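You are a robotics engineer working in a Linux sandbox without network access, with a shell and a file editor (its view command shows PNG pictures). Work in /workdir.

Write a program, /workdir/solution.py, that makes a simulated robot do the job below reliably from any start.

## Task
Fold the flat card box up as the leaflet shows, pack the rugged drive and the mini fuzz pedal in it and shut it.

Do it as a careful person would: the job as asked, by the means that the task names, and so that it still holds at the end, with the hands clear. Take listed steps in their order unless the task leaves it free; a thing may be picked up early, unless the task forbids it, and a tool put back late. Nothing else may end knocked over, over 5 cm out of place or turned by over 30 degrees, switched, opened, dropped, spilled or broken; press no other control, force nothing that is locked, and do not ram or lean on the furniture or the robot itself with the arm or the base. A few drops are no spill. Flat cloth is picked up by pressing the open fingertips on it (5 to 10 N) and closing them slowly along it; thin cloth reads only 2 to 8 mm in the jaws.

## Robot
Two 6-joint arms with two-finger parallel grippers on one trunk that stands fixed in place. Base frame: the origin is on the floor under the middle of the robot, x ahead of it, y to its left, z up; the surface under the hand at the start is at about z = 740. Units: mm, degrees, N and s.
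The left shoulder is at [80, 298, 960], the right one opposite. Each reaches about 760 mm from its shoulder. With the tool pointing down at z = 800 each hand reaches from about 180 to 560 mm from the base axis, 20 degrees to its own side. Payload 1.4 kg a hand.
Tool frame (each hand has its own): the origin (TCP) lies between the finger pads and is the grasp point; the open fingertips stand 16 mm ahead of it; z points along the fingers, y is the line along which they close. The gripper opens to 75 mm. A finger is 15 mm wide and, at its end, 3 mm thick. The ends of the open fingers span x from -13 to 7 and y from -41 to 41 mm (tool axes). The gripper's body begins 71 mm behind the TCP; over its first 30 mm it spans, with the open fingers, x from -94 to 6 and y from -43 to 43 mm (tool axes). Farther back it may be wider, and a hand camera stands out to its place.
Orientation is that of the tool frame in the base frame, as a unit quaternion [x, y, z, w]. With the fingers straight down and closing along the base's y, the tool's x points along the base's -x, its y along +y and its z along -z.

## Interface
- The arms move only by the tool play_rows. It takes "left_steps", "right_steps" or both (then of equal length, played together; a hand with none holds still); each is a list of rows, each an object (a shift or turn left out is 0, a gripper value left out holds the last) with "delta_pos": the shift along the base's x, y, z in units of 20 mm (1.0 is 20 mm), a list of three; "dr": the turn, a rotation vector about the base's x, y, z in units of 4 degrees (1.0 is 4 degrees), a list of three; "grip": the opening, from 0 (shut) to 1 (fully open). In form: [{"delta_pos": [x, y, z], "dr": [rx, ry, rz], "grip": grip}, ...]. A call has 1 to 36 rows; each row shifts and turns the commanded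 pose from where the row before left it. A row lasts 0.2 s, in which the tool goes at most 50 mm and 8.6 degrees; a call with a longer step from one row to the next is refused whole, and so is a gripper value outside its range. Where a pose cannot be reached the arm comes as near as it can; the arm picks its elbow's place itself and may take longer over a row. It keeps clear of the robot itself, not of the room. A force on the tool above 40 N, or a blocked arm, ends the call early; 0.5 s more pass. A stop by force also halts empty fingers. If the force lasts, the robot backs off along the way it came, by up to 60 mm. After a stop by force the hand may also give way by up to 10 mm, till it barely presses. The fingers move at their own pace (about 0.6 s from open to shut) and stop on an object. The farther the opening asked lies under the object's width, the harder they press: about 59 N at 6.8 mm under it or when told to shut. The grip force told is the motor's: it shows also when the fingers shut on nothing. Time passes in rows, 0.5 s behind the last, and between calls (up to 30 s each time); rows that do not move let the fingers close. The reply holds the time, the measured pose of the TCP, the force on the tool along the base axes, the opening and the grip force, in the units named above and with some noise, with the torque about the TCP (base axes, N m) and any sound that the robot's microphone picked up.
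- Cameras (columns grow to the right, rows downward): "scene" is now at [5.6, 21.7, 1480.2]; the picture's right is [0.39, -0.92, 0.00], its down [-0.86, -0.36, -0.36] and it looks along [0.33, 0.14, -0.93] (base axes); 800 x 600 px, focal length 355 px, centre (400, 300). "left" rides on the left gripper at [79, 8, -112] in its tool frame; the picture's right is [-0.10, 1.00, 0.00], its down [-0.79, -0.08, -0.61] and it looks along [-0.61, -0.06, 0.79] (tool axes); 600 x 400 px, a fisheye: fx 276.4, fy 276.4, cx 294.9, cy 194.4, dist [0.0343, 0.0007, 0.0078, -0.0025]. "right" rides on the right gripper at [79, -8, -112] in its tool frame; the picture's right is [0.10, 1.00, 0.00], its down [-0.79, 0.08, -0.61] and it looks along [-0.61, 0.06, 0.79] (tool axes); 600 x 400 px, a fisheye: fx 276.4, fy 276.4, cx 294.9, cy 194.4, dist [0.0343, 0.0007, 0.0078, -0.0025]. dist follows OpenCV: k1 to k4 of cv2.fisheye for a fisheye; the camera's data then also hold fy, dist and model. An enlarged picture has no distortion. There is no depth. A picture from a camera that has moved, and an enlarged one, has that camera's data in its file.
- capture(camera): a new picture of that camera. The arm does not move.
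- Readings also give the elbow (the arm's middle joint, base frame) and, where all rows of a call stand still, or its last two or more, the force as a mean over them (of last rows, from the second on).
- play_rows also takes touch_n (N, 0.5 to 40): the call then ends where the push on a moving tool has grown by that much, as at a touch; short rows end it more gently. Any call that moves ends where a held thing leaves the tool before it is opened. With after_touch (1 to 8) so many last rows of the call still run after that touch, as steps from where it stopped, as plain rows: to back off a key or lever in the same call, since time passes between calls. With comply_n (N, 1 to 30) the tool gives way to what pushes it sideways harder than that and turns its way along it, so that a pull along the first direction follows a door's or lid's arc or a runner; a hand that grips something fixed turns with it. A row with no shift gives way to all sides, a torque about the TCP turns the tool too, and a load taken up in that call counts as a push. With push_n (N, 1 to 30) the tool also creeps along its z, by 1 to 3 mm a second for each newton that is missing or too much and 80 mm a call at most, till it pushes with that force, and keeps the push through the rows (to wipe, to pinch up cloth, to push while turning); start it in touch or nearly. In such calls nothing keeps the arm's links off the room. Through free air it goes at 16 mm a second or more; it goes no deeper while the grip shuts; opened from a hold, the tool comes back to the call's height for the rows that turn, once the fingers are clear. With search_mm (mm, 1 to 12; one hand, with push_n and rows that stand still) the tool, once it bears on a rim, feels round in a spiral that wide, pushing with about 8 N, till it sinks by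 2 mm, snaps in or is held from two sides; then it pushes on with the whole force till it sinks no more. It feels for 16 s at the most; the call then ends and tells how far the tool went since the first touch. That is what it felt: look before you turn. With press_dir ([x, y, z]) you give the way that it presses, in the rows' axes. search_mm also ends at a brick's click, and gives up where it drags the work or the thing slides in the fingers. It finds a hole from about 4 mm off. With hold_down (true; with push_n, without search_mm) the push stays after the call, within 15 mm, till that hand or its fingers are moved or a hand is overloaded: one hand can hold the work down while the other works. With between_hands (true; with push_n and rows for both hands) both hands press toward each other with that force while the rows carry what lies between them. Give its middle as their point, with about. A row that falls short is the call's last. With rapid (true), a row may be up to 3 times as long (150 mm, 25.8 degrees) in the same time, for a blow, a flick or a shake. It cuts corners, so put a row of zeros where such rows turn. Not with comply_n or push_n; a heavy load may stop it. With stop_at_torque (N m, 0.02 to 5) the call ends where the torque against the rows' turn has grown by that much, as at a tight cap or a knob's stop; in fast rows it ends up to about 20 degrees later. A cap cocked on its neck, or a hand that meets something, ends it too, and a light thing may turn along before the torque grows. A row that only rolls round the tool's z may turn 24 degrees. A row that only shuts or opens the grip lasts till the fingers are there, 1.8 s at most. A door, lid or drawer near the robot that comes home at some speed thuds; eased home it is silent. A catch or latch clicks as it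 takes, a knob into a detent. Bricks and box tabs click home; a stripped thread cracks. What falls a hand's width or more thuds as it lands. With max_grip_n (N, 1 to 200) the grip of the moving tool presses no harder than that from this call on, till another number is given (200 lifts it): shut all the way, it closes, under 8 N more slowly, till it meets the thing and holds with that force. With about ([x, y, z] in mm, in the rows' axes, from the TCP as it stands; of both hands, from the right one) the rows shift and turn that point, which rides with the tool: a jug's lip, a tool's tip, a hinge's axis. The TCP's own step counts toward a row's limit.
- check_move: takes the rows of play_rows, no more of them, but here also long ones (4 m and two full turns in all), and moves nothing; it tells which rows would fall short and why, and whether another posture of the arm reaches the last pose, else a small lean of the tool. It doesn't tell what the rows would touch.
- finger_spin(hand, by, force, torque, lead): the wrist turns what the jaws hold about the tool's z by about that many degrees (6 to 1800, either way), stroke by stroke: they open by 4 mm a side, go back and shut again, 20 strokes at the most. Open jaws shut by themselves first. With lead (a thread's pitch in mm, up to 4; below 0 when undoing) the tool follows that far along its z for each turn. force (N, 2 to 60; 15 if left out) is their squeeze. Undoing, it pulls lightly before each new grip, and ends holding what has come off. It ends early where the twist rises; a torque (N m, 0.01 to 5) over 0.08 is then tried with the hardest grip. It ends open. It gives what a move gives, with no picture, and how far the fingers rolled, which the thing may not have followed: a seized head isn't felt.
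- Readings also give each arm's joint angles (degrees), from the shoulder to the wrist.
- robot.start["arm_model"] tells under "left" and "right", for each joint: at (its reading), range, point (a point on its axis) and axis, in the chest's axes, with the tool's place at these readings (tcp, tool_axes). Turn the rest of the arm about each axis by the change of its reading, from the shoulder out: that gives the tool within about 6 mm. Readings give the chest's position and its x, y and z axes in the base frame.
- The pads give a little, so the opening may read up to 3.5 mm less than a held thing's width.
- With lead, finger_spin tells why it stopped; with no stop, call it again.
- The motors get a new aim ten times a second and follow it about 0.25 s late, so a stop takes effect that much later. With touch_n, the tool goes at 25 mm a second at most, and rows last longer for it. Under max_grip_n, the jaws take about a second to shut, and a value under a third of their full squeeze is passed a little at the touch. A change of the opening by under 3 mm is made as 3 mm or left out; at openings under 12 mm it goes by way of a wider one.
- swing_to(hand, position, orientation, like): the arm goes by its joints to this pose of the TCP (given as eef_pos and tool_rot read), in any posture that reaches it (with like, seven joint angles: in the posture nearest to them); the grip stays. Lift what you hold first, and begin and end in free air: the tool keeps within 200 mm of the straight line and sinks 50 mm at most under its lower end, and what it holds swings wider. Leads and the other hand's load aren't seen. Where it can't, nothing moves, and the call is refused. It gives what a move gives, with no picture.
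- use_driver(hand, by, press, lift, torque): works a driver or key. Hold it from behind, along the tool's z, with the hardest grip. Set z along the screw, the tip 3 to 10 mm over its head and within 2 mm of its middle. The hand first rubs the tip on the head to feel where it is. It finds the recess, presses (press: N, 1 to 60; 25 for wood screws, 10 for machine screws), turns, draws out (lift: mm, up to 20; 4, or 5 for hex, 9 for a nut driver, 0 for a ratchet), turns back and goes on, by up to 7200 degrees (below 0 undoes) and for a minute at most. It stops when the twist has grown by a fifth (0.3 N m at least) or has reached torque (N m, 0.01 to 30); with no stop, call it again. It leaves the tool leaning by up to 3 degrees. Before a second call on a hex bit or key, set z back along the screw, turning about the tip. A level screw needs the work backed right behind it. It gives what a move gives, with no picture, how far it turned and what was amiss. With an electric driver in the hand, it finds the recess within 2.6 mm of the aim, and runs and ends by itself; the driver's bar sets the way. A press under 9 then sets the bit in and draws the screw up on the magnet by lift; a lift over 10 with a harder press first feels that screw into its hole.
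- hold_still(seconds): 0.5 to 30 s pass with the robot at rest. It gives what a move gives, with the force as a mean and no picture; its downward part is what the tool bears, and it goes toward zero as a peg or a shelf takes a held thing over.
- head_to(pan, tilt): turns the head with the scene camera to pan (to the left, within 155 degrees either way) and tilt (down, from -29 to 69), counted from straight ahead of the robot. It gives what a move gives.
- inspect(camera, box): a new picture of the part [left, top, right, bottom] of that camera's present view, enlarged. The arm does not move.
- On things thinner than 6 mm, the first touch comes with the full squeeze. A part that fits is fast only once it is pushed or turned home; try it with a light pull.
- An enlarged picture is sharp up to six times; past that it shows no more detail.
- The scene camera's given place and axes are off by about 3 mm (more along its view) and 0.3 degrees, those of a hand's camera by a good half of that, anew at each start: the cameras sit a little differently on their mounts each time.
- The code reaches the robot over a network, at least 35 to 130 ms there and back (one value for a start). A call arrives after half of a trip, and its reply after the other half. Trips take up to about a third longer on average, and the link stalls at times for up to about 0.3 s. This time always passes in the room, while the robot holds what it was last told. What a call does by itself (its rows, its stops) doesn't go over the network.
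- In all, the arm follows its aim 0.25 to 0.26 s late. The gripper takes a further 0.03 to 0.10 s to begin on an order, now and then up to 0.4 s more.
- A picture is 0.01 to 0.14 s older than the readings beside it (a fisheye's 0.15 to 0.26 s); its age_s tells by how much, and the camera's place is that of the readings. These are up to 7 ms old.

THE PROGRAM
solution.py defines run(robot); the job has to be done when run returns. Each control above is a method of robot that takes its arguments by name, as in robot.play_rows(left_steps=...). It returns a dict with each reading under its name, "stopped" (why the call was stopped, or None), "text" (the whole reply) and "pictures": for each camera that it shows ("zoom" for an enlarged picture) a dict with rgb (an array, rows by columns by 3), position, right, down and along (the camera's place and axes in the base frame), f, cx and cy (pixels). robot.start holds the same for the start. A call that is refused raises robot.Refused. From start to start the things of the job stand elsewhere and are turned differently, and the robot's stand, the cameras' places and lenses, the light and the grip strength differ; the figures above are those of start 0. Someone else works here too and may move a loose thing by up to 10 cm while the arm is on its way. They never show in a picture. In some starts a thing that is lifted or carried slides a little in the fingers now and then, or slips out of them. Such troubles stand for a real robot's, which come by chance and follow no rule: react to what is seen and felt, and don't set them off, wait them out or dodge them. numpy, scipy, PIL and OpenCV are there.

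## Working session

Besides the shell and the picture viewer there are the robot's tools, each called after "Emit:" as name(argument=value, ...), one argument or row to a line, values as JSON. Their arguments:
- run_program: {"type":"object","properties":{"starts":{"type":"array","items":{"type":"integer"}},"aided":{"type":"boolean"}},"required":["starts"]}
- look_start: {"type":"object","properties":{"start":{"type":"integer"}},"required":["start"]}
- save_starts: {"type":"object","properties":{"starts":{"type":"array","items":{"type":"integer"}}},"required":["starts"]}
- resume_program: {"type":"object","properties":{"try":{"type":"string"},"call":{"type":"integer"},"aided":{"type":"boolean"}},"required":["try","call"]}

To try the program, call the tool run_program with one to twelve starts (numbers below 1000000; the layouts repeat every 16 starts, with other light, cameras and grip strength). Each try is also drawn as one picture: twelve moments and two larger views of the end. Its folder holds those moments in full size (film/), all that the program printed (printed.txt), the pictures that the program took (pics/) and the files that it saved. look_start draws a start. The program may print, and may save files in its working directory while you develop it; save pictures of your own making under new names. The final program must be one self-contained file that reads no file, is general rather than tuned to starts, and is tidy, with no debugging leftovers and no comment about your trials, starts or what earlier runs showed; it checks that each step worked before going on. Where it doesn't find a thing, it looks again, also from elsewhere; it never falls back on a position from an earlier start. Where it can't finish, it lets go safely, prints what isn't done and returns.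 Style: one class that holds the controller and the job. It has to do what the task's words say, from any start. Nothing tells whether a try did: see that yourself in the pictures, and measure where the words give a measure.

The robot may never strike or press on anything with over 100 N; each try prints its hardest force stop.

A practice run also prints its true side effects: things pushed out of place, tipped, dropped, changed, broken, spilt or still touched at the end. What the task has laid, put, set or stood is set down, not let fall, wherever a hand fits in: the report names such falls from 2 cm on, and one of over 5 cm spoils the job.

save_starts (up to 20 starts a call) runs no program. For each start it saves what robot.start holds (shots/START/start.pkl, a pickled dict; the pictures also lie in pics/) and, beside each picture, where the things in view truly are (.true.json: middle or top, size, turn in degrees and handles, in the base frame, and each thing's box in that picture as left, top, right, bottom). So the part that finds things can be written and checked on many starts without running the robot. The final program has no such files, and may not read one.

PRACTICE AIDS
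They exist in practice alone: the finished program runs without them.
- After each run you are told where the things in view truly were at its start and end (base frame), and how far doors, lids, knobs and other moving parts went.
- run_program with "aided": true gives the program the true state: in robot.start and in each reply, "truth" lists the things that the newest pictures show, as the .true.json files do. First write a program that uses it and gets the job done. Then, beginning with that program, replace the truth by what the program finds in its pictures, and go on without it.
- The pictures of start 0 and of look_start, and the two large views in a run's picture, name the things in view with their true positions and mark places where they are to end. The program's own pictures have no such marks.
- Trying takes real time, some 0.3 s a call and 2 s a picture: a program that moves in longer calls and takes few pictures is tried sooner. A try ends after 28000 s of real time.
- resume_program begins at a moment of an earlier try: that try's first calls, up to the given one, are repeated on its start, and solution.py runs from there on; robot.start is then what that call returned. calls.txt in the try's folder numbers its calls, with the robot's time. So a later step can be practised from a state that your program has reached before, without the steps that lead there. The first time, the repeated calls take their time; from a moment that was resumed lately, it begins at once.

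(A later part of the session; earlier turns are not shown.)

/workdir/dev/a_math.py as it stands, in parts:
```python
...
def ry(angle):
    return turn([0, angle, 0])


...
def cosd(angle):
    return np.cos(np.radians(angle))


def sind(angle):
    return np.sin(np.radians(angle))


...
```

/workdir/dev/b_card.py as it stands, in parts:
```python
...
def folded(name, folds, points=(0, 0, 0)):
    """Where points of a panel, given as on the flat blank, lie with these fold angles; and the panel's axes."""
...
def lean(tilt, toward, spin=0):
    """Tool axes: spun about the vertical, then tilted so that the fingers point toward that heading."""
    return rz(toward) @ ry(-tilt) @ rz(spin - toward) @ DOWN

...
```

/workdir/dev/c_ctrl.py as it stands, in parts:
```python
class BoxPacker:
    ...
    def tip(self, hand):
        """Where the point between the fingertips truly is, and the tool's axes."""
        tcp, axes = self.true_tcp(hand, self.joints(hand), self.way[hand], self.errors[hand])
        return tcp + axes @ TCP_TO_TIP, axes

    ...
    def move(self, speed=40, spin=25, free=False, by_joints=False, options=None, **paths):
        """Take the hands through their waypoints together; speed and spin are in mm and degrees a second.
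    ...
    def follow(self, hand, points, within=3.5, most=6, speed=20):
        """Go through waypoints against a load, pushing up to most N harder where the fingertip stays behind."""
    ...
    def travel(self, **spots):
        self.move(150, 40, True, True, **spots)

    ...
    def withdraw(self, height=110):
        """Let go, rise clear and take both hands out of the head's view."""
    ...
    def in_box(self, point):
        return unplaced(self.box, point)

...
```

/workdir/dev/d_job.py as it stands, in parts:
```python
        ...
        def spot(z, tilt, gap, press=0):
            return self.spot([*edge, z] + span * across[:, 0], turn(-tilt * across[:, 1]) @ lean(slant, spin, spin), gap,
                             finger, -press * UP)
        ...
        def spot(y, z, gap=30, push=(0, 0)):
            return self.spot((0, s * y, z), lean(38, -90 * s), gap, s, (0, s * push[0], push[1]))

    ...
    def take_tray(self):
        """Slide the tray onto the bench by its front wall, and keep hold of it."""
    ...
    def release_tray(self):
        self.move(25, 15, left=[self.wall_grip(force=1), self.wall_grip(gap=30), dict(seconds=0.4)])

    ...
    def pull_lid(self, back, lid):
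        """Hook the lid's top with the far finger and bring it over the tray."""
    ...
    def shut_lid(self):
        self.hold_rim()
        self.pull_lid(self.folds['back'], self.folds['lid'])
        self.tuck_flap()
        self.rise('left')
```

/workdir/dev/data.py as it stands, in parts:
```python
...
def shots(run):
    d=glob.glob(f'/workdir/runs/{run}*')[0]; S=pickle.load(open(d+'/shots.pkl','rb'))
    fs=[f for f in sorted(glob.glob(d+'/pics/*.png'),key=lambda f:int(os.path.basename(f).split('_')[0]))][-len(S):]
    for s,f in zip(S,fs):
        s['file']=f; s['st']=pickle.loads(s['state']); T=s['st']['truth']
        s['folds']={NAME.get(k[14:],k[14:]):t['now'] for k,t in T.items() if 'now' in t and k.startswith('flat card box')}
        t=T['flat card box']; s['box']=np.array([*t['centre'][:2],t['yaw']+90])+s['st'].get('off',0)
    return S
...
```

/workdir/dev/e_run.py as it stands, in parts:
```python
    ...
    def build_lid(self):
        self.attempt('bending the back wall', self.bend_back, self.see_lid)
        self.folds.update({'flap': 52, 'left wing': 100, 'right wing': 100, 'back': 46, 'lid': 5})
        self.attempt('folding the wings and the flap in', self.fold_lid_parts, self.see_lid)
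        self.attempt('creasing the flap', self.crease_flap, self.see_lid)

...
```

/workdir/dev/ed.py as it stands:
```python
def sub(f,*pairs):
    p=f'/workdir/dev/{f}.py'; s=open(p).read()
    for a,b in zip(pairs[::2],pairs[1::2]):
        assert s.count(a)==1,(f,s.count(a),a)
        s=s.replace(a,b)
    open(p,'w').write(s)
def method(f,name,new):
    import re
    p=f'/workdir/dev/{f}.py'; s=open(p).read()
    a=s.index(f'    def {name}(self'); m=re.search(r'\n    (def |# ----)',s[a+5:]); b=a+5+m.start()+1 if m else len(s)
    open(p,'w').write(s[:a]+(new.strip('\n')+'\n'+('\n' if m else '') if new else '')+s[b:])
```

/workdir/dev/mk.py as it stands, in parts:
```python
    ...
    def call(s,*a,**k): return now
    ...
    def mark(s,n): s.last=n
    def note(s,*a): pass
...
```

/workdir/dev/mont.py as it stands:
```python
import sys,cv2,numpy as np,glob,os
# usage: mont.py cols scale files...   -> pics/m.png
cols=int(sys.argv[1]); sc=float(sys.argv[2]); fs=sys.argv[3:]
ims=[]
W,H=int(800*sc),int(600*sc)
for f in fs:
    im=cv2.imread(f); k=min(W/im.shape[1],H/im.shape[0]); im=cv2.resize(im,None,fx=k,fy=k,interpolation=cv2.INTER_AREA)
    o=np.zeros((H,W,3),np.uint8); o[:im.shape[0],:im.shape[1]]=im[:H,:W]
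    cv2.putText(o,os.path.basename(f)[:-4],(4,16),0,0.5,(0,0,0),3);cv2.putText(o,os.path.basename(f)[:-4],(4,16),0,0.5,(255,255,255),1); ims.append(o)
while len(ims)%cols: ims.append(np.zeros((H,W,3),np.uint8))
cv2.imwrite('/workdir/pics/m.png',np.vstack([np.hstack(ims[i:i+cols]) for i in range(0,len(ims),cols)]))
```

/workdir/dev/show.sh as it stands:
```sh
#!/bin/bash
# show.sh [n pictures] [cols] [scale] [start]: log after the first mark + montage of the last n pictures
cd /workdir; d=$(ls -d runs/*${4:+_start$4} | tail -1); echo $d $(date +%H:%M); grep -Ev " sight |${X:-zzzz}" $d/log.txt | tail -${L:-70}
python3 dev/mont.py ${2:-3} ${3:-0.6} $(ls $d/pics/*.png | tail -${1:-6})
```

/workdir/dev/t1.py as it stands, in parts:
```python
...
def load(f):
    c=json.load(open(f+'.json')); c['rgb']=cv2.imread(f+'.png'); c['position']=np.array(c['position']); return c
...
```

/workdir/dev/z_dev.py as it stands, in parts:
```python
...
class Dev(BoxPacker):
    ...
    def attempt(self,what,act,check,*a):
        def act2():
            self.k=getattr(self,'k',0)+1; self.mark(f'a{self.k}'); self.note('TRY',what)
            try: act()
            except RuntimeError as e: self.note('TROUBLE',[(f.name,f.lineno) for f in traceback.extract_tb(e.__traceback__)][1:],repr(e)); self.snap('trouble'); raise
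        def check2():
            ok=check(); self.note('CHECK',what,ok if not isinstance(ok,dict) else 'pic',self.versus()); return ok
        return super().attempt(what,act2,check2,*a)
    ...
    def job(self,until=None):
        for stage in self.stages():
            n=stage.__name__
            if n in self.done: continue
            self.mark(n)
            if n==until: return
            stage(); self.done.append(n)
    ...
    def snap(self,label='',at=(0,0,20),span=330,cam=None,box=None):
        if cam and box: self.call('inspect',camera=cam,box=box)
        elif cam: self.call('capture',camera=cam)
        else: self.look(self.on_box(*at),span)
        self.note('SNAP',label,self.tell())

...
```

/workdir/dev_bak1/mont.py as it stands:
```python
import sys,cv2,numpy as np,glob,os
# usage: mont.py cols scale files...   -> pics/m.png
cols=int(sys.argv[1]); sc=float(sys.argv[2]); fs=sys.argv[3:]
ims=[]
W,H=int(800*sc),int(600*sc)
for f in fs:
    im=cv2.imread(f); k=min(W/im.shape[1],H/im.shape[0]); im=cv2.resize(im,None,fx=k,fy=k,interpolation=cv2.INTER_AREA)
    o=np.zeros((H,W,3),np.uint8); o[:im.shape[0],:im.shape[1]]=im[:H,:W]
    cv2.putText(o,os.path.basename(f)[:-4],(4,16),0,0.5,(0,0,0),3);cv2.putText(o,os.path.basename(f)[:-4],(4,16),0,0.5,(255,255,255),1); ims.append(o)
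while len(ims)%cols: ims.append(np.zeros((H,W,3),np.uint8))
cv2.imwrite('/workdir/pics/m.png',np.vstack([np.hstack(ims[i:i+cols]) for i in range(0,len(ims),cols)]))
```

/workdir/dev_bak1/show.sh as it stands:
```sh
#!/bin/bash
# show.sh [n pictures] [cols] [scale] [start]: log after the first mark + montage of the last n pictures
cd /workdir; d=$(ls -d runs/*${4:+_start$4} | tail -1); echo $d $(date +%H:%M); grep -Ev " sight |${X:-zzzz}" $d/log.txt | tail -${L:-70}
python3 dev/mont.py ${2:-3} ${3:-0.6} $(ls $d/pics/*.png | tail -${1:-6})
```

Emit:
resume_program(
  try="085_start9",
  call=466,
  aided=true,
)

```text
start 9: the program ran to its end; ended at 1003 s after 46 calls; force stops 0; side effects: none; picture: runs/088_start9/film.png
truly, at the start (base frame, mm): flat card box middle [394.0, 47.0, 741.0], turned -71.0 degrees; rugged drive middle [507.0, -165.0, 749.0], turned 179.0 degrees; flat card box inside top [396.0, 48.0, 743.0], turned -71.0 degrees; mini fuzz pedal middle [299.0, -156.0, 756.0], turned -137.0 degrees; dust brush middle [500.0, -255.0, 776.0], turned -90.0 degrees; duster middle [386.0, -344.0, 756.0], its own corners [[372.0, -228.0, 742.0], [313.0, -317.0, 741.0], [302.0, -437.0, 741.0], [453.0, -351.0, 741.0]], 29% lying open; swab tube middle [500.0, -315.0, 780.0], turned -90.0 degrees; flat card box left front ear middle [272.0, 124.0, 741.0], turned to -0.0 degrees (shut 90.0, open 0.0); flat card box left side middle [357.0, 154.0, 741.0], turned to 0.0 degrees (shut 90.0, open 0.0); flat card box right front ear middle [346.0, -89.0, 741.0], turned to -0.0 degrees (shut 90.0, open 0.0); flat card box front wall middle [311.0, 18.0, 741.0], turned to -0.0 degrees (shut 90.0, open 0.0); flat card box wall top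 middle [287.0, 10.0, 741.0], turned to -0.0 degrees (shut 90.0, open 0.0); flat card box inner wall middle [264.0, 2.0, 741.0], turned to -0.0 degrees (shut 90.0, open 0.0); flat card box right side middle [431.0, -59.0, 741.0], turned to 0.0 degrees (shut 90.0, open 0.0); flat card box left back ear middle [440.0, 183.0, 741.0], turned to 0.0 degrees (shut 90.0, open 0.0); flat card box back wall middle [478.0, 77.0, 741.0], turned to -0.0 degrees (shut 90.0, open 0.0)
truly, at the end (base frame, mm): flat card box middle [381.0, 68.0, 741.0], turned -88.0 degrees; rugged drive middle [380.0, 98.0, 752.0], turned -88.0 degrees; flat card box inside top [383.0, 68.0, 743.0], turned -88.0 degrees; mini fuzz pedal middle [387.0, 31.0, 759.0], turned 93.0 degrees; cleaner bottle cap middle [241.0, -420.0, 748.0], turned 90.0 degrees; folded teal t-shirt middle [365.0, 457.0, 771.0], turned -89.0 degrees; duster middle [386.0, -344.0, 756.0], its own corners [[372.0, -228.0, 742.0], [313.0, -317.0, 741.0], [302.0, -437.0, 741.0], [453.0, -351.0, 741.0]], 29% lying open; folded teal t-shirt middle [373.0, 462.0, 750.0], turned -91.0 degrees; head cleaner bottle middle [495.0, -435.0, 780.0], turned -90.0 degrees; flat card box left lid wing middle [444.0, 154.0, 835.0], turned to 103.3 degrees (shut 90.0, open 0.0); flat card box left side middle [378.0, 160.0, 763.0], turned to 89.0 degrees (shut 90.0, open 0.0); flat card box left front ear middle [315.0, 130.0, 763.0], turned to 89.5 degrees (shut 90.0, open 0.0); swab tube middle [500.0, -315.0, 780.0], turned -90.0 degrees; dust brush middle [500.0, -255.0, 776.0], turned -90.0 degrees; caddy middle [364.0, -600.0, 766.0], turned -90.0 degrees; flat card box lid flap middle [434.0, 70.0, 896.0], turned to 77.0 degrees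 (shut 90.0, open 0.0)
truly, parts that move: flat card box left front ear turns from 90 (shut) to 0 (open) degrees: -0 at the start, -0 to 90 on the way, 89.5 at the end; flat card box left side turns from 90 (shut) to 0 (open) degrees: 0 at the start, 0 to 89 on the way, 89 at the end; flat card box right front ear turns from 90 (shut) to 0 (open) degrees: -0 at the start, -0 to 90.1 on the way, 90 at the end; flat card box front wall turns from 90 (shut) to 0 (open) degrees: -0 at the start, -0 to 90.6 on the way, 89.3 at the end; flat card box wall top turns from 90 (shut) to 0 (open) degrees: -0 at the start, -0 to 86.8 on the way, 86.8 at the end; flat card box inner wall turns from 90 (shut) to 0 (open) degrees: -0 at the start, -0 to 100.9 on the way, 92.2 at the end; flat card box right side turns from 90 (shut) to 0 (open) degrees: 0 at the start, 0 to 89.4 on the way, 89.4 at the end; flat card box left back ear turns from 90 (shut) to 0 (open) degrees: 0 at the start, 0 to 93.9 on the way, 89.3 at the end
```

```bash
cd /workdir && dev/show.sh 12 4 0.4
```

```text
runs/088_start9 09:03
467   mv travel r [-65.3 -70.8  96.4] err [-0.3 -0.8  1.4] F [ 0.3 -0.8  4.1] w 0.0
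468   mv go r [-66.2 -71.2  53. ] err [-1.2 -1.2 -1. ] F [0.7 1.  3.6] w 0.0
469   mv hold_rim r [-67.8 -75.3  45.6] err [-2.8 -5.3 -1.4] F [-1.8 -3.5 18. ] w 0.0
470   mv travel l [173.9  -5.2 161.9] err [-2.4  0.1 -4.2] F [-12.1   5.4  -2.8] w 74.9
471   mv pull_lid l [175.8  -4.5  90.6] err [-0.5  0.9 -0.6] F [ 2.2 -0.   2.9] w 74.9
472 SNAP  B=44 F=91 I=93 L=4 fl=75 T=86
473   mv pull_lid l [136.   -3.1 111.1] err [7.  2.3 1.7] F [12.6 -2.6  0.4] w 74.9
474 SNAP  B=52 F=90
475   mv pull_lid l [ 38.3  -4.5 129. ] err [-2.4  0.9 -3.3] F [ 9.4 -3.5 -1. ] w 74.9
476 SNAP  B=85 lw=103 L=8
477   mv pull_lid l [  6.9  -4.1 119. ] err [4.9 1.3 0.3] F [ 9.5 -3.2 -0.2] w 74.9
478 SNAP  B=91 lb=92 L=17
479   mv pull_lid l [ -9.9  -4.7 106.3] err [4.4 0.6 3.4] F [ 6.  -0.9  1.4] w 74.9
480 SNAP  lb=93 L=31
481   mv tuck_flap l [-10.2   0.9 107.8] err [14.5  0.9 -1.7] F [-6.1  1.7  0.7] w 74.9
482 SNAP  L=38 box=[382, 68, 741],1,t0
483   mv tuck_flap l [ -5.9   0.8 110.7] err [13.2  0.8  2.6] F [-6.9  2.1  2.2] w 63.3
484 SNAP  L=36 fl=90
485   mv tuck_flap l [ -7.8   0.5 102.4] err [14.3  0.5  5.6] F [8.7 0.3 2.8] w 56.7
486 SNAP  lb=94 L=40 fl=103
487 STOPPED stopped in row 3 (left hand): the held thing left the tool; the commanded pose is now the measured one
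488 STOPPED stopped in row 4 (left hand): the held thing left the tool; the commanded pose is now the measured one
489   mv tuck_flap l [-10.8   0.7  88.9] err [12.9  0.7  2.2] F [ 9.3 -0.   0.7] w 48.3
490 SNAP  I=92 lb=92 L=49 fl=123 box=[382, 68, 741],2,t0
491 STOPPED stopped in row 4 (left hand): the held thing left the tool; the commanded pose is now the measured one
492   mv tuck_flap l [-16.1   1.   82.4] err [9.2 1.  4.7] F [ 6.2 -0.5  3.2] w 44.8
493 SNAP  lb=93 L=56 fl=127 box=[381, 69, 741],2,t0
494   mv tuck_flap l [-23.3   1.1  68.7] err [5.7 1.1 2.6] F [ 5.9 -0.4  2.2] w 45.1
495 SNAP  L=67 fl=126
496   mv tuck_flap l [-20.9   0.3  68.1] err [10.2  0.3  6.7] F [-7.3  3.7  7.9] w 45.5
497 SNAP  B=88 lb=92 L=72
498   mv tuck_flap l [-23.3   0.1  64.1] err [9.5 0.1 5.9] F [-7.6  4.   7.2] w 49.0
499 SNAP  B=87 L=76 fl=119 box=[381, 68, 741],2,t0
500   mv tuck_flap l [-20.7  -0.4  67.4] err [13.1 -0.4 11.7] F [-9.   4.7  9.9] w 49.0
501 SNAP  B=85 lb=89
502   mv tuck_flap l [-35.2   1.4  52.1] err [ 7.   1.4 -1.2] F [-6.1  1.4  3.8] w 65.5
503 SNAP  B=90 lb=90 L=86 fl=94 T=87
504   mv tuck_flap l [-36.1   1.4  48.4] err [ 6.2  1.4 -0. ] F [-5.8  4.3  8.8] w 65.5
505 SNAP  L=90 fl=91
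506   mv rise l [-34.8   1.7  83.8] err [ 1.3  0.3 -1.2] F [-0.1 -1.  -4.2] w 65.5
507   mv withdraw l [-38.2   2.6  82.9] err  F [ 1.3 -0.1 -0.3] w 74.9
508   mv rise l [-36.6   1.4 110.7] err [ 1.5 -1.2  0.7] F [-0.8  0.  -4.3] w 74.9
509   mv park l [-137.6  307.9  219.6] err [-2.5 -0.8 -0.4] F [ 1.5 -1.6 -4.4] w 74.9
510   mv rise r [-65.9 -78.6 108.5] err [ 0.9 -1.1 -1.5] F [-2.   0.5 -3.7] w 0.0
511   mv park r [-148.9 -453.6  217.1] err [-3.  -2.3 -2.9] F [-0.6  1.8 -5.7] w 0.0
512 SNAP after fl=77
512 === MARK end t 1002.7
```

```bash
cd /workdir; python3 - <<'EOF'
import pickle,glob
for r in ('087','088'):
    S=pickle.load(open(glob.glob(f'/workdir/runs/{r}*')[0]+'/shots.pkl','rb'))
    for s in S[-4:]:
        print(r,s['n'],s['now']['t'],{k[14:]:t['now'] for k,t in s['truth'].items() if 'now' in t})
EOF
ls runs/088_start9 runs/088_start9/film
```

```text
087 500 983.5 {'lid flap': 91.1, 'wall top': 87.5, 'inner wall': 91.5, 'front wall': 90.1, 'lid': 86.6, 'left front ear': 89.7, 'right lid wing': 103.2, 'right side': 89.4, 'left lid wing': 103.1, 'left side': 89.0, 'back wall': 86.5, 'left back ear': 89.2}
087 502 985.8 {'wall top': 87.5, 'lid flap': 89.0, 'inner wall': 91.5, 'front wall': 90.1, 'left front ear': 89.6, 'lid': 90.7, 'right lid wing': 103.2, 'right side': 89.4, 'left lid wing': 103.1, 'left side': 89.0, 'back wall': 87.8, 'left back ear': 89.4}
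087 504 987.9 {'wall top': 87.5, 'inner wall': 91.5, 'front wall': 90.0, 'lid flap': 86.4, 'left front ear': 89.6, 'lid': 93.7, 'right side': 89.5, 'right lid wing': 103.2, 'left lid wing': 103.1, 'left side': 89.6, 'back wall': 89.4, 'left back ear': 90.8}
087 511 1002.6 {'left front ear': 89.5, 'left side': 89.6, 'left lid wing': 103.1, 'wall top': 87.5}
088 501 983.8 {'lid flap': 119.3, 'lid': 76.1, 'wall top': 86.5, 'inner wall': 92.5, 'right lid wing': 103.3, 'front wall': 90.4, 'right side': 89.4, 'left lid wing': 103.3, 'left front ear': 89.8, 'left side': 89.0, 'back wall': 84.8, 'left back ear': 89.1}
088 503 986.0 {'wall top': 86.8, 'lid flap': 94.2, 'lid': 85.8, 'inner wall': 92.3, 'front wall': 90.5, 'left front ear': 89.9, 'right lid wing': 103.3, 'right side': 89.4, 'left lid wing': 103.3, 'left side': 89.0, 'back wall': 90.5, 'left back ear': 90.0}
088 505 988.1 {'wall top': 86.8, 'lid flap': 90.9, 'lid': 89.5, 'inner wall': 92.3, 'front wall': 90.4, 'left front ear': 89.8, 'right lid wing': 103.3, 'right side': 89.4, 'left lid wing': 103.3, 'left side': 89.0, 'back wall': 90.2, 'left back ear': 90.0}
088 512 1002.7 {'left lid wing': 103.3, 'left side': 89.0, 'left front ear': 89.5, 'lid flap': 77.0}
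runs/088_start9:
calls.txt
film
film.png
log.txt
pics
printed.txt
shots.pkl
solution.py
states.pkl

runs/088_start9/film:
00_942s.png
01_942s.png
02_942s.png
03_992s.png
04_992s.png
05_992s.png
06_992s.png
07_992s.png
08_992s.png
09_1003s.png
10_1003s.png
11_1003s.png
```

View /workdir/pics/m.png

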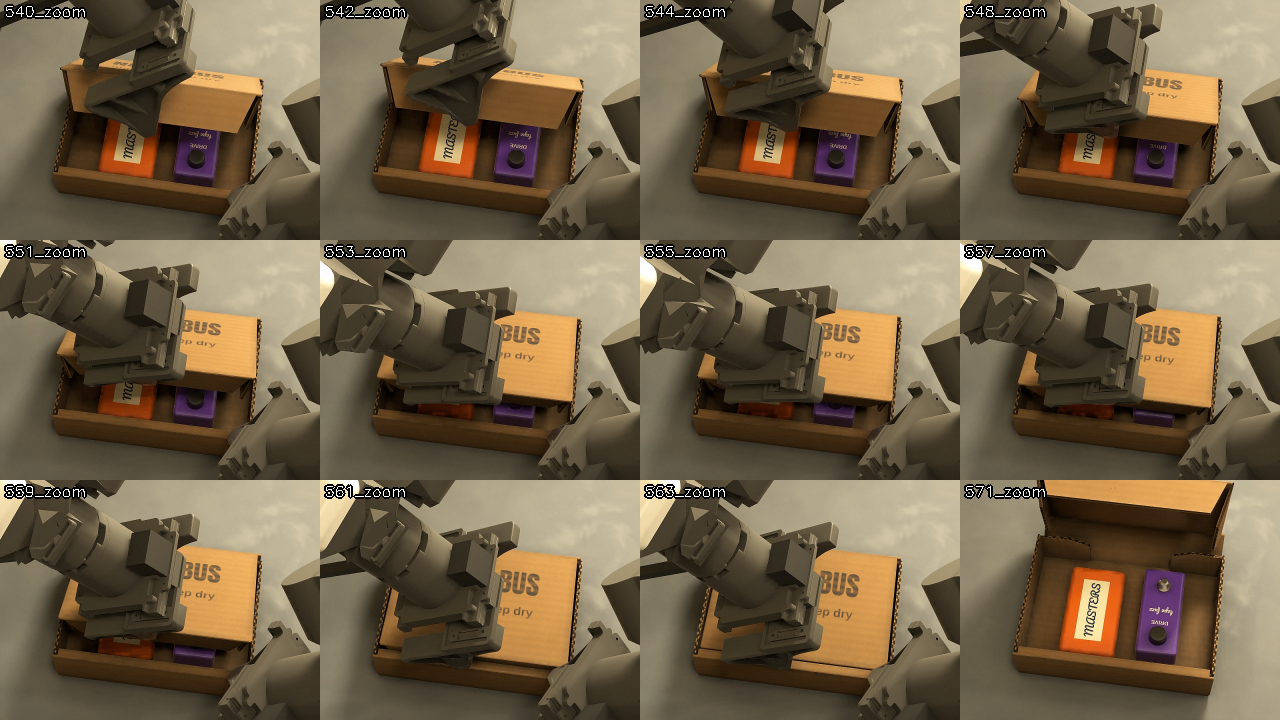

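```bash
cd /workdir; python3 - <<'EOF'
import pickle,glob
S=pickle.load(open(glob.glob(f'/workdir/runs/088*')[0]+'/shots.pkl','rb'))
print(S[-1]['truth'].keys()); print(S[-1]['truth']['flat card box lid flap'])
EOF
```

```text
dict_keys(['flat card box', 'rugged drive', 'flat card box inside', 'mini fuzz pedal', 'cleaner bottle cap', 'folded teal t-shirt', 'duster', 'head cleaner bottle', 'flat card box left lid wing', 'flat card box left side', 'flat card box left front ear', 'swab tube', 'dust brush', 'caddy', 'flat card box lid flap'])
{'name': 'flat card box lid flap', 'centre': [434.0, 70.0, 896.0], 'handles': [[424.0, 70.0, 896.0]], 'moves': 'turns', 'axis': [0.04, -1.0, 0.0], 'pivot': [451.0, 71.0, 895.0], 'now': 77.0, 'shut_open': [90.0, 0.0]}
```

```bash
cd /workdir
cat > /tmp/p.py <<'EOF'
exec(open('/workdir/dev/ed.py').read())
method('d_job','lid_pinch','')
method('d_job','tuck_flap','''
    def tuck_flap(self):
        """Pinch the flap against the lid's top, so that it turns in, and swing it down behind the front wall."""
        hinge = np.array([66.6, 0, 44.5])

        def pinch(lid, pitch, gap, force):
            """The far fingertip on the lid, the hand pitched against it."""
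            swing = ry(90 - lid)
            return self.spot(hinge + swing @ [-run, 0, 5.5], swing @ ry(-pitch) @ lean(38, -90, -90), gap, 1,
                             [-0.5, 0, 0] - force * swing[:, 2])
        run = 78
        self.follow('left', [pinch(lid, 18, 75, 1.8) for lid in (42, 52)], 3, 2, 25)
        at, axes = self.tip('left')
        run = np.linalg.norm((self.in_box(at + 37.5 * axes[:, 1]) - hinge)[::2])
        self.note('run', run)
        gap = 115 - run
        self.move(15, options=dict(max_grip_n=12), left=[pinch(52, 18, gap, 1.8), dict(seconds=1.5)])
        for lid in (62, 72, 82):
            self.move(20, left=[pinch(lid, 18, gap, 2), dict(seconds=0.4)])
        self.move(20, options=dict(max_grip_n=200), left=[pinch(85, 12, gap + 15, 4), dict(seconds=0.4)])
        self.move(20, left=[pinch(94, -12, gap + 25, 7), dict(seconds=0.4)])
        self.mark('pressed')
        self.call('hold_still', seconds=12)
''')
EOF
python3 /tmp/p.py; cat > dev/e2.py <<'EOF'
WATCH=dict(tuck_flap=((0,0,50),230),follow=((0,0,50),230))
def experiment(d):
    d.shut_lid(); d.withdraw(); d.snap('after',(-40,0,40),130); d.call('hold_still',seconds=30); d.snap('later',(-40,0,40),130)
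EOF
python3 dev/mk.py dev/e2.py 085_start9 close
```

```text
resume call 466
```

Emit:
resume_program(
  try="085_start9",
  call=466,
  aided=true,
)

```text
start 9: the program ran to its end; ended at 1040 s after 37 calls; force stops 0; side effects: none; picture: runs/089_start9/film.png
truly, at the start (base frame, mm): flat card box middle [394.0, 47.0, 741.0], turned -71.0 degrees; rugged drive middle [507.0, -165.0, 749.0], turned 179.0 degrees; flat card box inside top [396.0, 48.0, 743.0], turned -71.0 degrees; mini fuzz pedal middle [299.0, -156.0, 756.0], turned -137.0 degrees; dust brush middle [500.0, -255.0, 776.0], turned -90.0 degrees; duster middle [386.0, -344.0, 756.0], its own corners [[372.0, -228.0, 742.0], [313.0, -317.0, 741.0], [302.0, -437.0, 741.0], [453.0, -351.0, 741.0]], 29% lying open; swab tube middle [500.0, -315.0, 780.0], turned -90.0 degrees; flat card box left front ear middle [272.0, 124.0, 741.0], turned to -0.0 degrees (shut 90.0, open 0.0); flat card box left side middle [357.0, 154.0, 741.0], turned to 0.0 degrees (shut 90.0, open 0.0); flat card box right front ear middle [346.0, -89.0, 741.0], turned to -0.0 degrees (shut 90.0, open 0.0); flat card box front wall middle [311.0, 18.0, 741.0], turned to -0.0 degrees (shut 90.0, open 0.0); flat card box wall top middle [287.0, 10.0, 741.0], turned to -0.0 degrees (shut 90.0, open 0.0); flat card box inner wall middle [264.0, 2.0, 741.0], turned to -0.0 degrees (shut 90.0, open 0.0); flat card box right side middle [431.0, -59.0, 741.0], turned to 0.0 degrees (shut 90.0, open 0.0); flat card box left back ear middle [440.0, 183.0, 741.0], turned to 0.0 degrees (shut 90.0, open 0.0); flat card box back wall middle [478.0, 77.0, 741.0], turned to -0.0 degrees (shut 90.0,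 open 0.0)
truly, at the end (base frame, mm): flat card box middle [374.0, 73.0, 741.0], turned -83.0 degrees; rugged drive middle [370.0, 102.0, 752.0], turned -83.0 degrees; flat card box inside top [375.0, 73.0, 743.0], turned -83.0 degrees; mini fuzz pedal middle [383.0, 37.0, 759.0], turned 97.0 degrees; cleaner bottle cap middle [241.0, -420.0, 748.0], turned 90.0 degrees; folded teal t-shirt middle [365.0, 457.0, 771.0], turned -89.0 degrees; duster middle [386.0, -344.0, 756.0], its own corners [[372.0, -228.0, 742.0], [313.0, -317.0, 741.0], [302.0, -437.0, 741.0], [453.0, -351.0, 741.0]], 29% lying open; folded teal t-shirt middle [373.0, 462.0, 750.0], turned -91.0 degrees; flat card box left side middle [362.0, 164.0, 763.0], turned to 89.7 degrees (shut 90.0, open 0.0); head cleaner bottle middle [495.0, -435.0, 780.0], turned -90.0 degrees; flat card box left lid wing middle [369.0, 157.0, 766.0], turned to 102.6 degrees (shut 90.0, open 0.0); flat card box left front ear middle [303.0, 129.0, 763.0], turned to 89.5 degrees (shut 90.0, open 0.0); swab tube middle [500.0, -315.0, 780.0], turned -90.0 degrees; dust brush middle [500.0, -255.0, 776.0], turned -90.0 degrees; caddy middle [364.0, -600.0, 766.0], turned -90.0 degrees; flat card box left back ear middle [428.0, 148.0, 763.0], turned to 89.3 degrees (shut 90.0, open 0.0)
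truly, parts that move: flat card box left front ear turns from 90 (shut) to 0 (open) degrees: -0 at the start, -0 to 90.1 on the way, 89.5 at the end; flat card box left side turns from 90 (shut) to 0 (open) degrees: 0 at the start, 0 to 89.8 on the way, 89.7 at the end; flat card box right front ear turns from 90 (shut) to 0 (open) degrees: -0 at the start, -0 to 90.1 on the way, 89.9 at the end; flat card box front wall turns from 90 (shut) to 0 (open) degrees: -0 at the start, -0 to 90.6 on the way, 89.3 at the end; flat card box wall top turns from 90 (shut) to 0 (open) degrees: -0 at the start, -0 to 89.4 on the way, 89.4 at the end; flat card box inner wall turns from 90 (shut) to 0 (open) degrees: -0 at the start, -0 to 100.9 on the way, 89.7 at the end; flat card box right side turns from 90 (shut) to 0 (open) degrees: 0 at the start, 0 to 89.8 on the way, 89.7 at the end; flat card box left back ear turns from 90 (shut) to 0 (open) degrees: 0 at the start, 0 to 92.8 on the way, 89.3 at the end
```

```bash
cd /workdir && dev/show.sh 12 4 0.4
```

```text
runs/089_start9 09:06
467   mv travel r [-65.3 -70.8  96.4] err [-0.3 -0.8  1.4] F [ 0.3 -0.8  4.1] w 0.0
468   mv go r [-66.3 -71.4  53.4] err [-1.3 -1.4 -0.6] F [0.6 1.  3.6] w 0.0
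469   mv hold_rim r [-67.2 -74.9  45.5] err [-2.2 -4.9 -1.5] F [-1.2 -3.4 17.4] w 0.0
470   mv travel l [173.9  -5.2 161.9] err [-2.4  0.1 -4.2] F [-12.1   5.3  -2.8] w 74.9
471   mv pull_lid l [175.7  -4.5  90.6] err [-0.6  0.9 -0.6] F [ 2.2 -0.   2.9] w 74.9
472   mv pull_lid l [135.7  -3.1 111. ] err [6.7 2.3 1.6] F [12.3 -2.6  0.4] w 74.9
473   mv pull_lid l [ 40.8  -4.9 129.2] err [ 0.1  0.4 -3.2] F [ 9.4 -3.3 -1. ] w 74.9
474   mv pull_lid l [  6.6  -4.  118.2] err [ 4.6  1.3 -0.6] F [ 9.7 -3.4 -0.7] w 74.9
475   mv pull_lid l [ -9.1  -4.7 106. ] err [5.2 0.6 3.1] F [ 7.3 -1.4  1.3] w 74.9
476   mv follow l [ -3.1  -0.3 121.5] err [10.9 -0.3 -3.4] F [-7.9  2.   1. ] w 74.9
477 SNAP  B=91 F=91 I=92 lb=93 lw=103 L=34 fl=75 T=87 box=[381, 68, 742],2,t0
478   mv follow l [-11.8   2.2 120.2] err [ 2.2  2.2 -4.7] F [-6.3  1.8  0.3] w 74.9
479 SNAP  L=38 box=[378, 70, 742],4,t0
480   mv follow l [-35.8   5.9 104.9] err [-9.1  5.9 -4.8] F [ 9.7 -0.4 -0.1] w 74.9
481 SNAP  F=90 L=54 T=88 box=[373, 73, 741],7,t0
481 run 81.9
482   mv tuck_flap l [-20.8   5.4 107.3] err [-10.6   5.4   2.4] F [-7.1  1.1  4.5] w 43.8
483 SNAP  B=90 lb=92 L=51 fl=104 box=[373, 74, 741],7,t0
484   mv tuck_flap l [-31.3   4.5  95.4] err [-11.8   4.5   4.7] F [6.1 0.7 3.5] w 40.6
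485 SNAP  L=59 fl=105 box=[373, 73, 741],7,t0
486   mv tuck_flap l [-36.6   3.9  76.8] err [-10.5   3.9   1.8] F [5.2 1.3 4.1] w 40.6
487 SNAP  B=85 lb=89 L=76 fl=104
488   mv tuck_flap l [-42.5   3.7  58. ] err [-12.5   3.7  -0.5] F [3.1 1.8 3.9] w 40.9
489 SNAP  B=86 L=86 fl=102 box=[374, 73, 741],7,t0
490   mv tuck_flap l [-43.9   3.2  52.6] err [-5.5  3.2 -1.6] F [-5.3  4.2  6.8] w 47.9
491 SNAP  B=87 I=91 L=89 fl=89
492   mv tuck_flap l [-38.9   3.5  48.6] err [5.4 3.5 0.3] F [-7.8  0.9  9.7] w 57.7
493 SNAP  F=89 lb=90 ls=90 L=96 fl=84 rb=89 rs=90 T=89
493 === MARK pressed t 982.6
495   mv rise l [-36.7   3.7  84.2] err [ 2.1  0.2 -0.8] F [-1.2 -0.9 -5.4] w 57.7
496   mv withdraw l [-39.3   4.6  84. ] err  F [ 1.5 -1.4 -0.8] w 74.5
497   mv rise l [-36.5   3.1 111. ] err [ 2.8 -1.5  1. ] F [-1.1 -0.6 -3.9] w 74.5
498   mv park l [-135.1  308.9  219.7] err [ 0.   0.2 -0.3] F [ 0.9 -1.7 -4.6] w 74.5
499   mv rise r [-63.9 -73.7 112.2] err [3.5 2.5 2.2] F [-1.8  1.4 -5. ] w 0.0
500   mv park r [-145.8 -449.   219.8] err [ 0.1  2.3 -0.2] F [-0.8  1.2 -4.3] w 0.0
501 SNAP after lb=89
503 SNAP later 
503 === MARK end t 1040.4
```

```bash
cd /workdir && cat > /tmp/p.py <<'EOF'
exec(open('/workdir/dev/ed.py').read())
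method('d_job','pull_lid','''
    def hook_lid(self, back, lid):
        """Hook the lid's top with the far finger and draw it upright."""
        def hook(back, lid, depth, force=0.0, behind=0, up=0):
            slant = max(0, 105 - back - lid)
            at, axes = folded('lid', dict(back=back, lid=lid), (232.6 - depth * cosd(slant), -8, -depth * sind(slant)))
            return self.spot(at + [behind, 0, up], lean(33, -62, -85), 75, 1, force * np.minimum(axes[:, 2], [1, 0, 0]))
        self.travel(left=hook(back, lid, 21, 0, 25, 75))
        self.move(60, 25, True, left=hook(back, lid, 21, 0, 25))
        self.move(40, left=[hook(back + 10, lid, 21, 0.4), hook(back / 2 + 50, lid / 2 + 5, 24, 0.6), hook(90, 24, 28, 1)])
''')
method('d_job','tuck_flap','''
    def tuck_flap(self):
        """Pinch the flap against the lid's top, so that it turns in, and swing it down behind the front wall."""
        def pinch(lid, pitch, gap, force, run=78):
            """The far fingertip on the lid, run mm from its hinge, and the hand pitched against it."""
            swing = ry(90 - lid)
            return self.spot([66.6, -8, 44.5] + swing @ [-run, 0, 5.5], swing @ ry(-pitch) @ lean(38, -90, -90), gap, 1,
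                             -force * swing[:, 2])
        self.move(30, left=[pinch(36, 58, 75, 1.3, 89), pinch(50, 36, 75, 1.5, 83), pinch(62, 19, 75, 1.6)])
        self.move(15, options=dict(max_grip_n=12), left=[pinch(62, 19, 38, 2.2), dict(seconds=1)])
        for lid in (72, 82):
            self.move(20, left=[pinch(lid, 19, 38, 2.2), dict(seconds=0.4)])
        self.move(20, options=dict(max_grip_n=200), left=[pinch(85, 12, 53, 4), dict(seconds=0.4)])
        self.move(20, left=[pinch(94, -12, 63, 7), dict(seconds=0.4)])
        self.call('hold_still', seconds=12)
''')
sub('d_job',"self.pull_lid(","self.hook_lid(")
sub('e_run',"self.attempt('creasing the flap', self.crease_flap, self.see_lid)","self.attempt('squaring the tray', lambda: (self.take_tray(), self.release_tray()), self.see_lid)")
EOF
python3 /tmp/p.py; cat > dev/e3.py <<'EOF'
WATCH=dict(tuck_flap=((0,0,50),230))
def experiment(d):
    d.attempt('squaring the tray', lambda: (d.take_tray(), d.release_tray()), d.see_lid); d.done.append('build_lid'); d.job(); d.snap('after',(-40,0,40),130)
EOF
python3 dev/mk.py dev/e3.py 084_start1 a16
```

```text
resume call 439
DRY EXC [('experiment', 1575), ('attempt', 1530), ('attempt', 1334)] RuntimeError('it did not work')
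```

Emit:
resume_program(
  try="084_start1",
  call=439,
  aided=true,
)

```text
start 1: the program ran to its end; ended at 1070 s after 87 calls; force stops 0; side effects: none; picture: runs/090_start1/film.png
truly, at the start (base frame, mm): flat card box middle [404.0, 133.0, 741.0], turned -67.0 degrees; rugged drive middle [525.0, -71.0, 749.0], turned -58.0 degrees; flat card box inside top [406.0, 134.0, 743.0], turned -67.0 degrees; mini fuzz pedal middle [345.0, -71.0, 756.0], turned -123.0 degrees; flat card box left side middle [359.0, 237.0, 741.0], turned to 0.0 degrees (shut 90.0, open 0.0); flat card box left front ear middle [276.0, 201.0, 741.0], turned to -0.0 degrees (shut 90.0, open 0.0); flat card box front wall middle [323.0, 98.0, 741.0], turned to -0.0 degrees (shut 90.0, open 0.0); flat card box left back ear middle [440.0, 272.0, 741.0], turned to 0.0 degrees (shut 90.0, open 0.0); flat card box wall top middle [300.0, 89.0, 741.0], turned to -0.0 degrees (shut 90.0, open 0.0); cleaner bottle cap middle [291.0, -320.0, 748.0], turned 90.0 degrees; flat card box inner wall middle [278.0, 79.0, 741.0], turned to -0.0 degrees (shut 90.0, open 0.0); flat card box back wall middle [485.0, 168.0, 741.0], turned to -0.0 degrees (shut 90.0, open 0.0); caddy middle [414.0, -500.0, 766.0], turned -90.0 degrees; flat card box left lid wing middle [523.0, 297.0, 741.0], turned to 0.0 degrees (shut 90.0, open 0.0); flat card box right side middle [449.0, 30.0, 741.0], turned to 0.0 degrees (shut 90.0, open 0.0); flat card box right front ear middle [366.0, -6.0, 741.0], turned to -0.0 degrees (shut 90.0, open 0.0)
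truly, at the end (base frame, mm): flat card box middle [377.0, 81.0, 741.0], turned -86.0 degrees; rugged drive middle [378.0, 113.0, 752.0], turned -85.0 degrees; flat card box inside top [379.0, 82.0, 743.0], turned -86.0 degrees; mini fuzz pedal middle [384.0, 42.0, 759.0], turned 94.0 degrees; cleaner bottle cap middle [291.0, -320.0, 748.0], turned 90.0 degrees; duster middle [436.0, -244.0, 755.0], its own corners [[422.0, -128.0, 742.0], [363.0, -217.0, 741.0], [352.0, -337.0, 741.0], [504.0, -250.0, 741.0]], 29% lying open; flat card box left lid wing middle [446.0, 170.0, 839.0], turned to 103.4 degrees (shut 90.0, open 0.0); folded teal t-shirt middle [414.0, 557.0, 771.0], turned -89.0 degrees; flat card box left side middle [370.0, 173.0, 763.0], turned to 88.6 degrees (shut 90.0, open 0.0); flat card box left front ear middle [309.0, 141.0, 764.0], turned to 89.5 degrees (shut 90.0, open 0.0); caddy middle [414.0, -500.0, 766.0], turned -90.0 degrees; folded teal t-shirt middle [423.0, 562.0, 750.0], turned -91.0 degrees; head cleaner bottle middle [545.0, -335.0, 780.0], turned -90.0 degrees; flat card box lid flap middle [450.0, 87.0, 904.0], turned to 65.2 degrees (shut 90.0, open 0.0); flat card box left back ear middle [433.0, 154.0, 763.0], turned to 95.1 degrees (shut 90.0, open 0.0); flat card box wall top middle [314.0, 77.0, 785.0], turned to 79.1 degrees (shut 90.0, open 0.0)
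truly, parts that move: flat card box left side turns from 90 (shut) to 0 (open) degrees: 0 at the start, 0 to 147.3 on the way, 88.6 at the end; flat card box left front ear turns from 90 (shut) to 0 (open) degrees: -0 at the start, -30.9 to 143.7 on the way, 89.5 at the end; flat card box front wall turns from 90 (shut) to 0 (open) degrees: -0 at the start, -0.1 to 92.6 on the way, 89.4 at the end; flat card box left back ear turns from 90 (shut) to 0 (open) degrees: 0 at the start, -30.8 to 163.9 on the way, 95.1 at the end; flat card box wall top turns from 90 (shut) to 0 (open) degrees: -0 at the start, -6.4 to 98.3 on the way, 79.1 at the end; flat card box inner wall turns from 90 (shut) to 0 (open) degrees: -0 at the start, -1.4 to 110.3 on the way, 99.8 at the end; flat card box back wall turns from 90 (shut) to 0 (open) degrees: -0 at the start, -0.3 to 90.8 on the way, 51 at the end; flat card box left lid wing turns from 90 (shut) to 0 (open) degrees: 0 at the start, -3.8 to 172 on the way, 103.4 at the end
```

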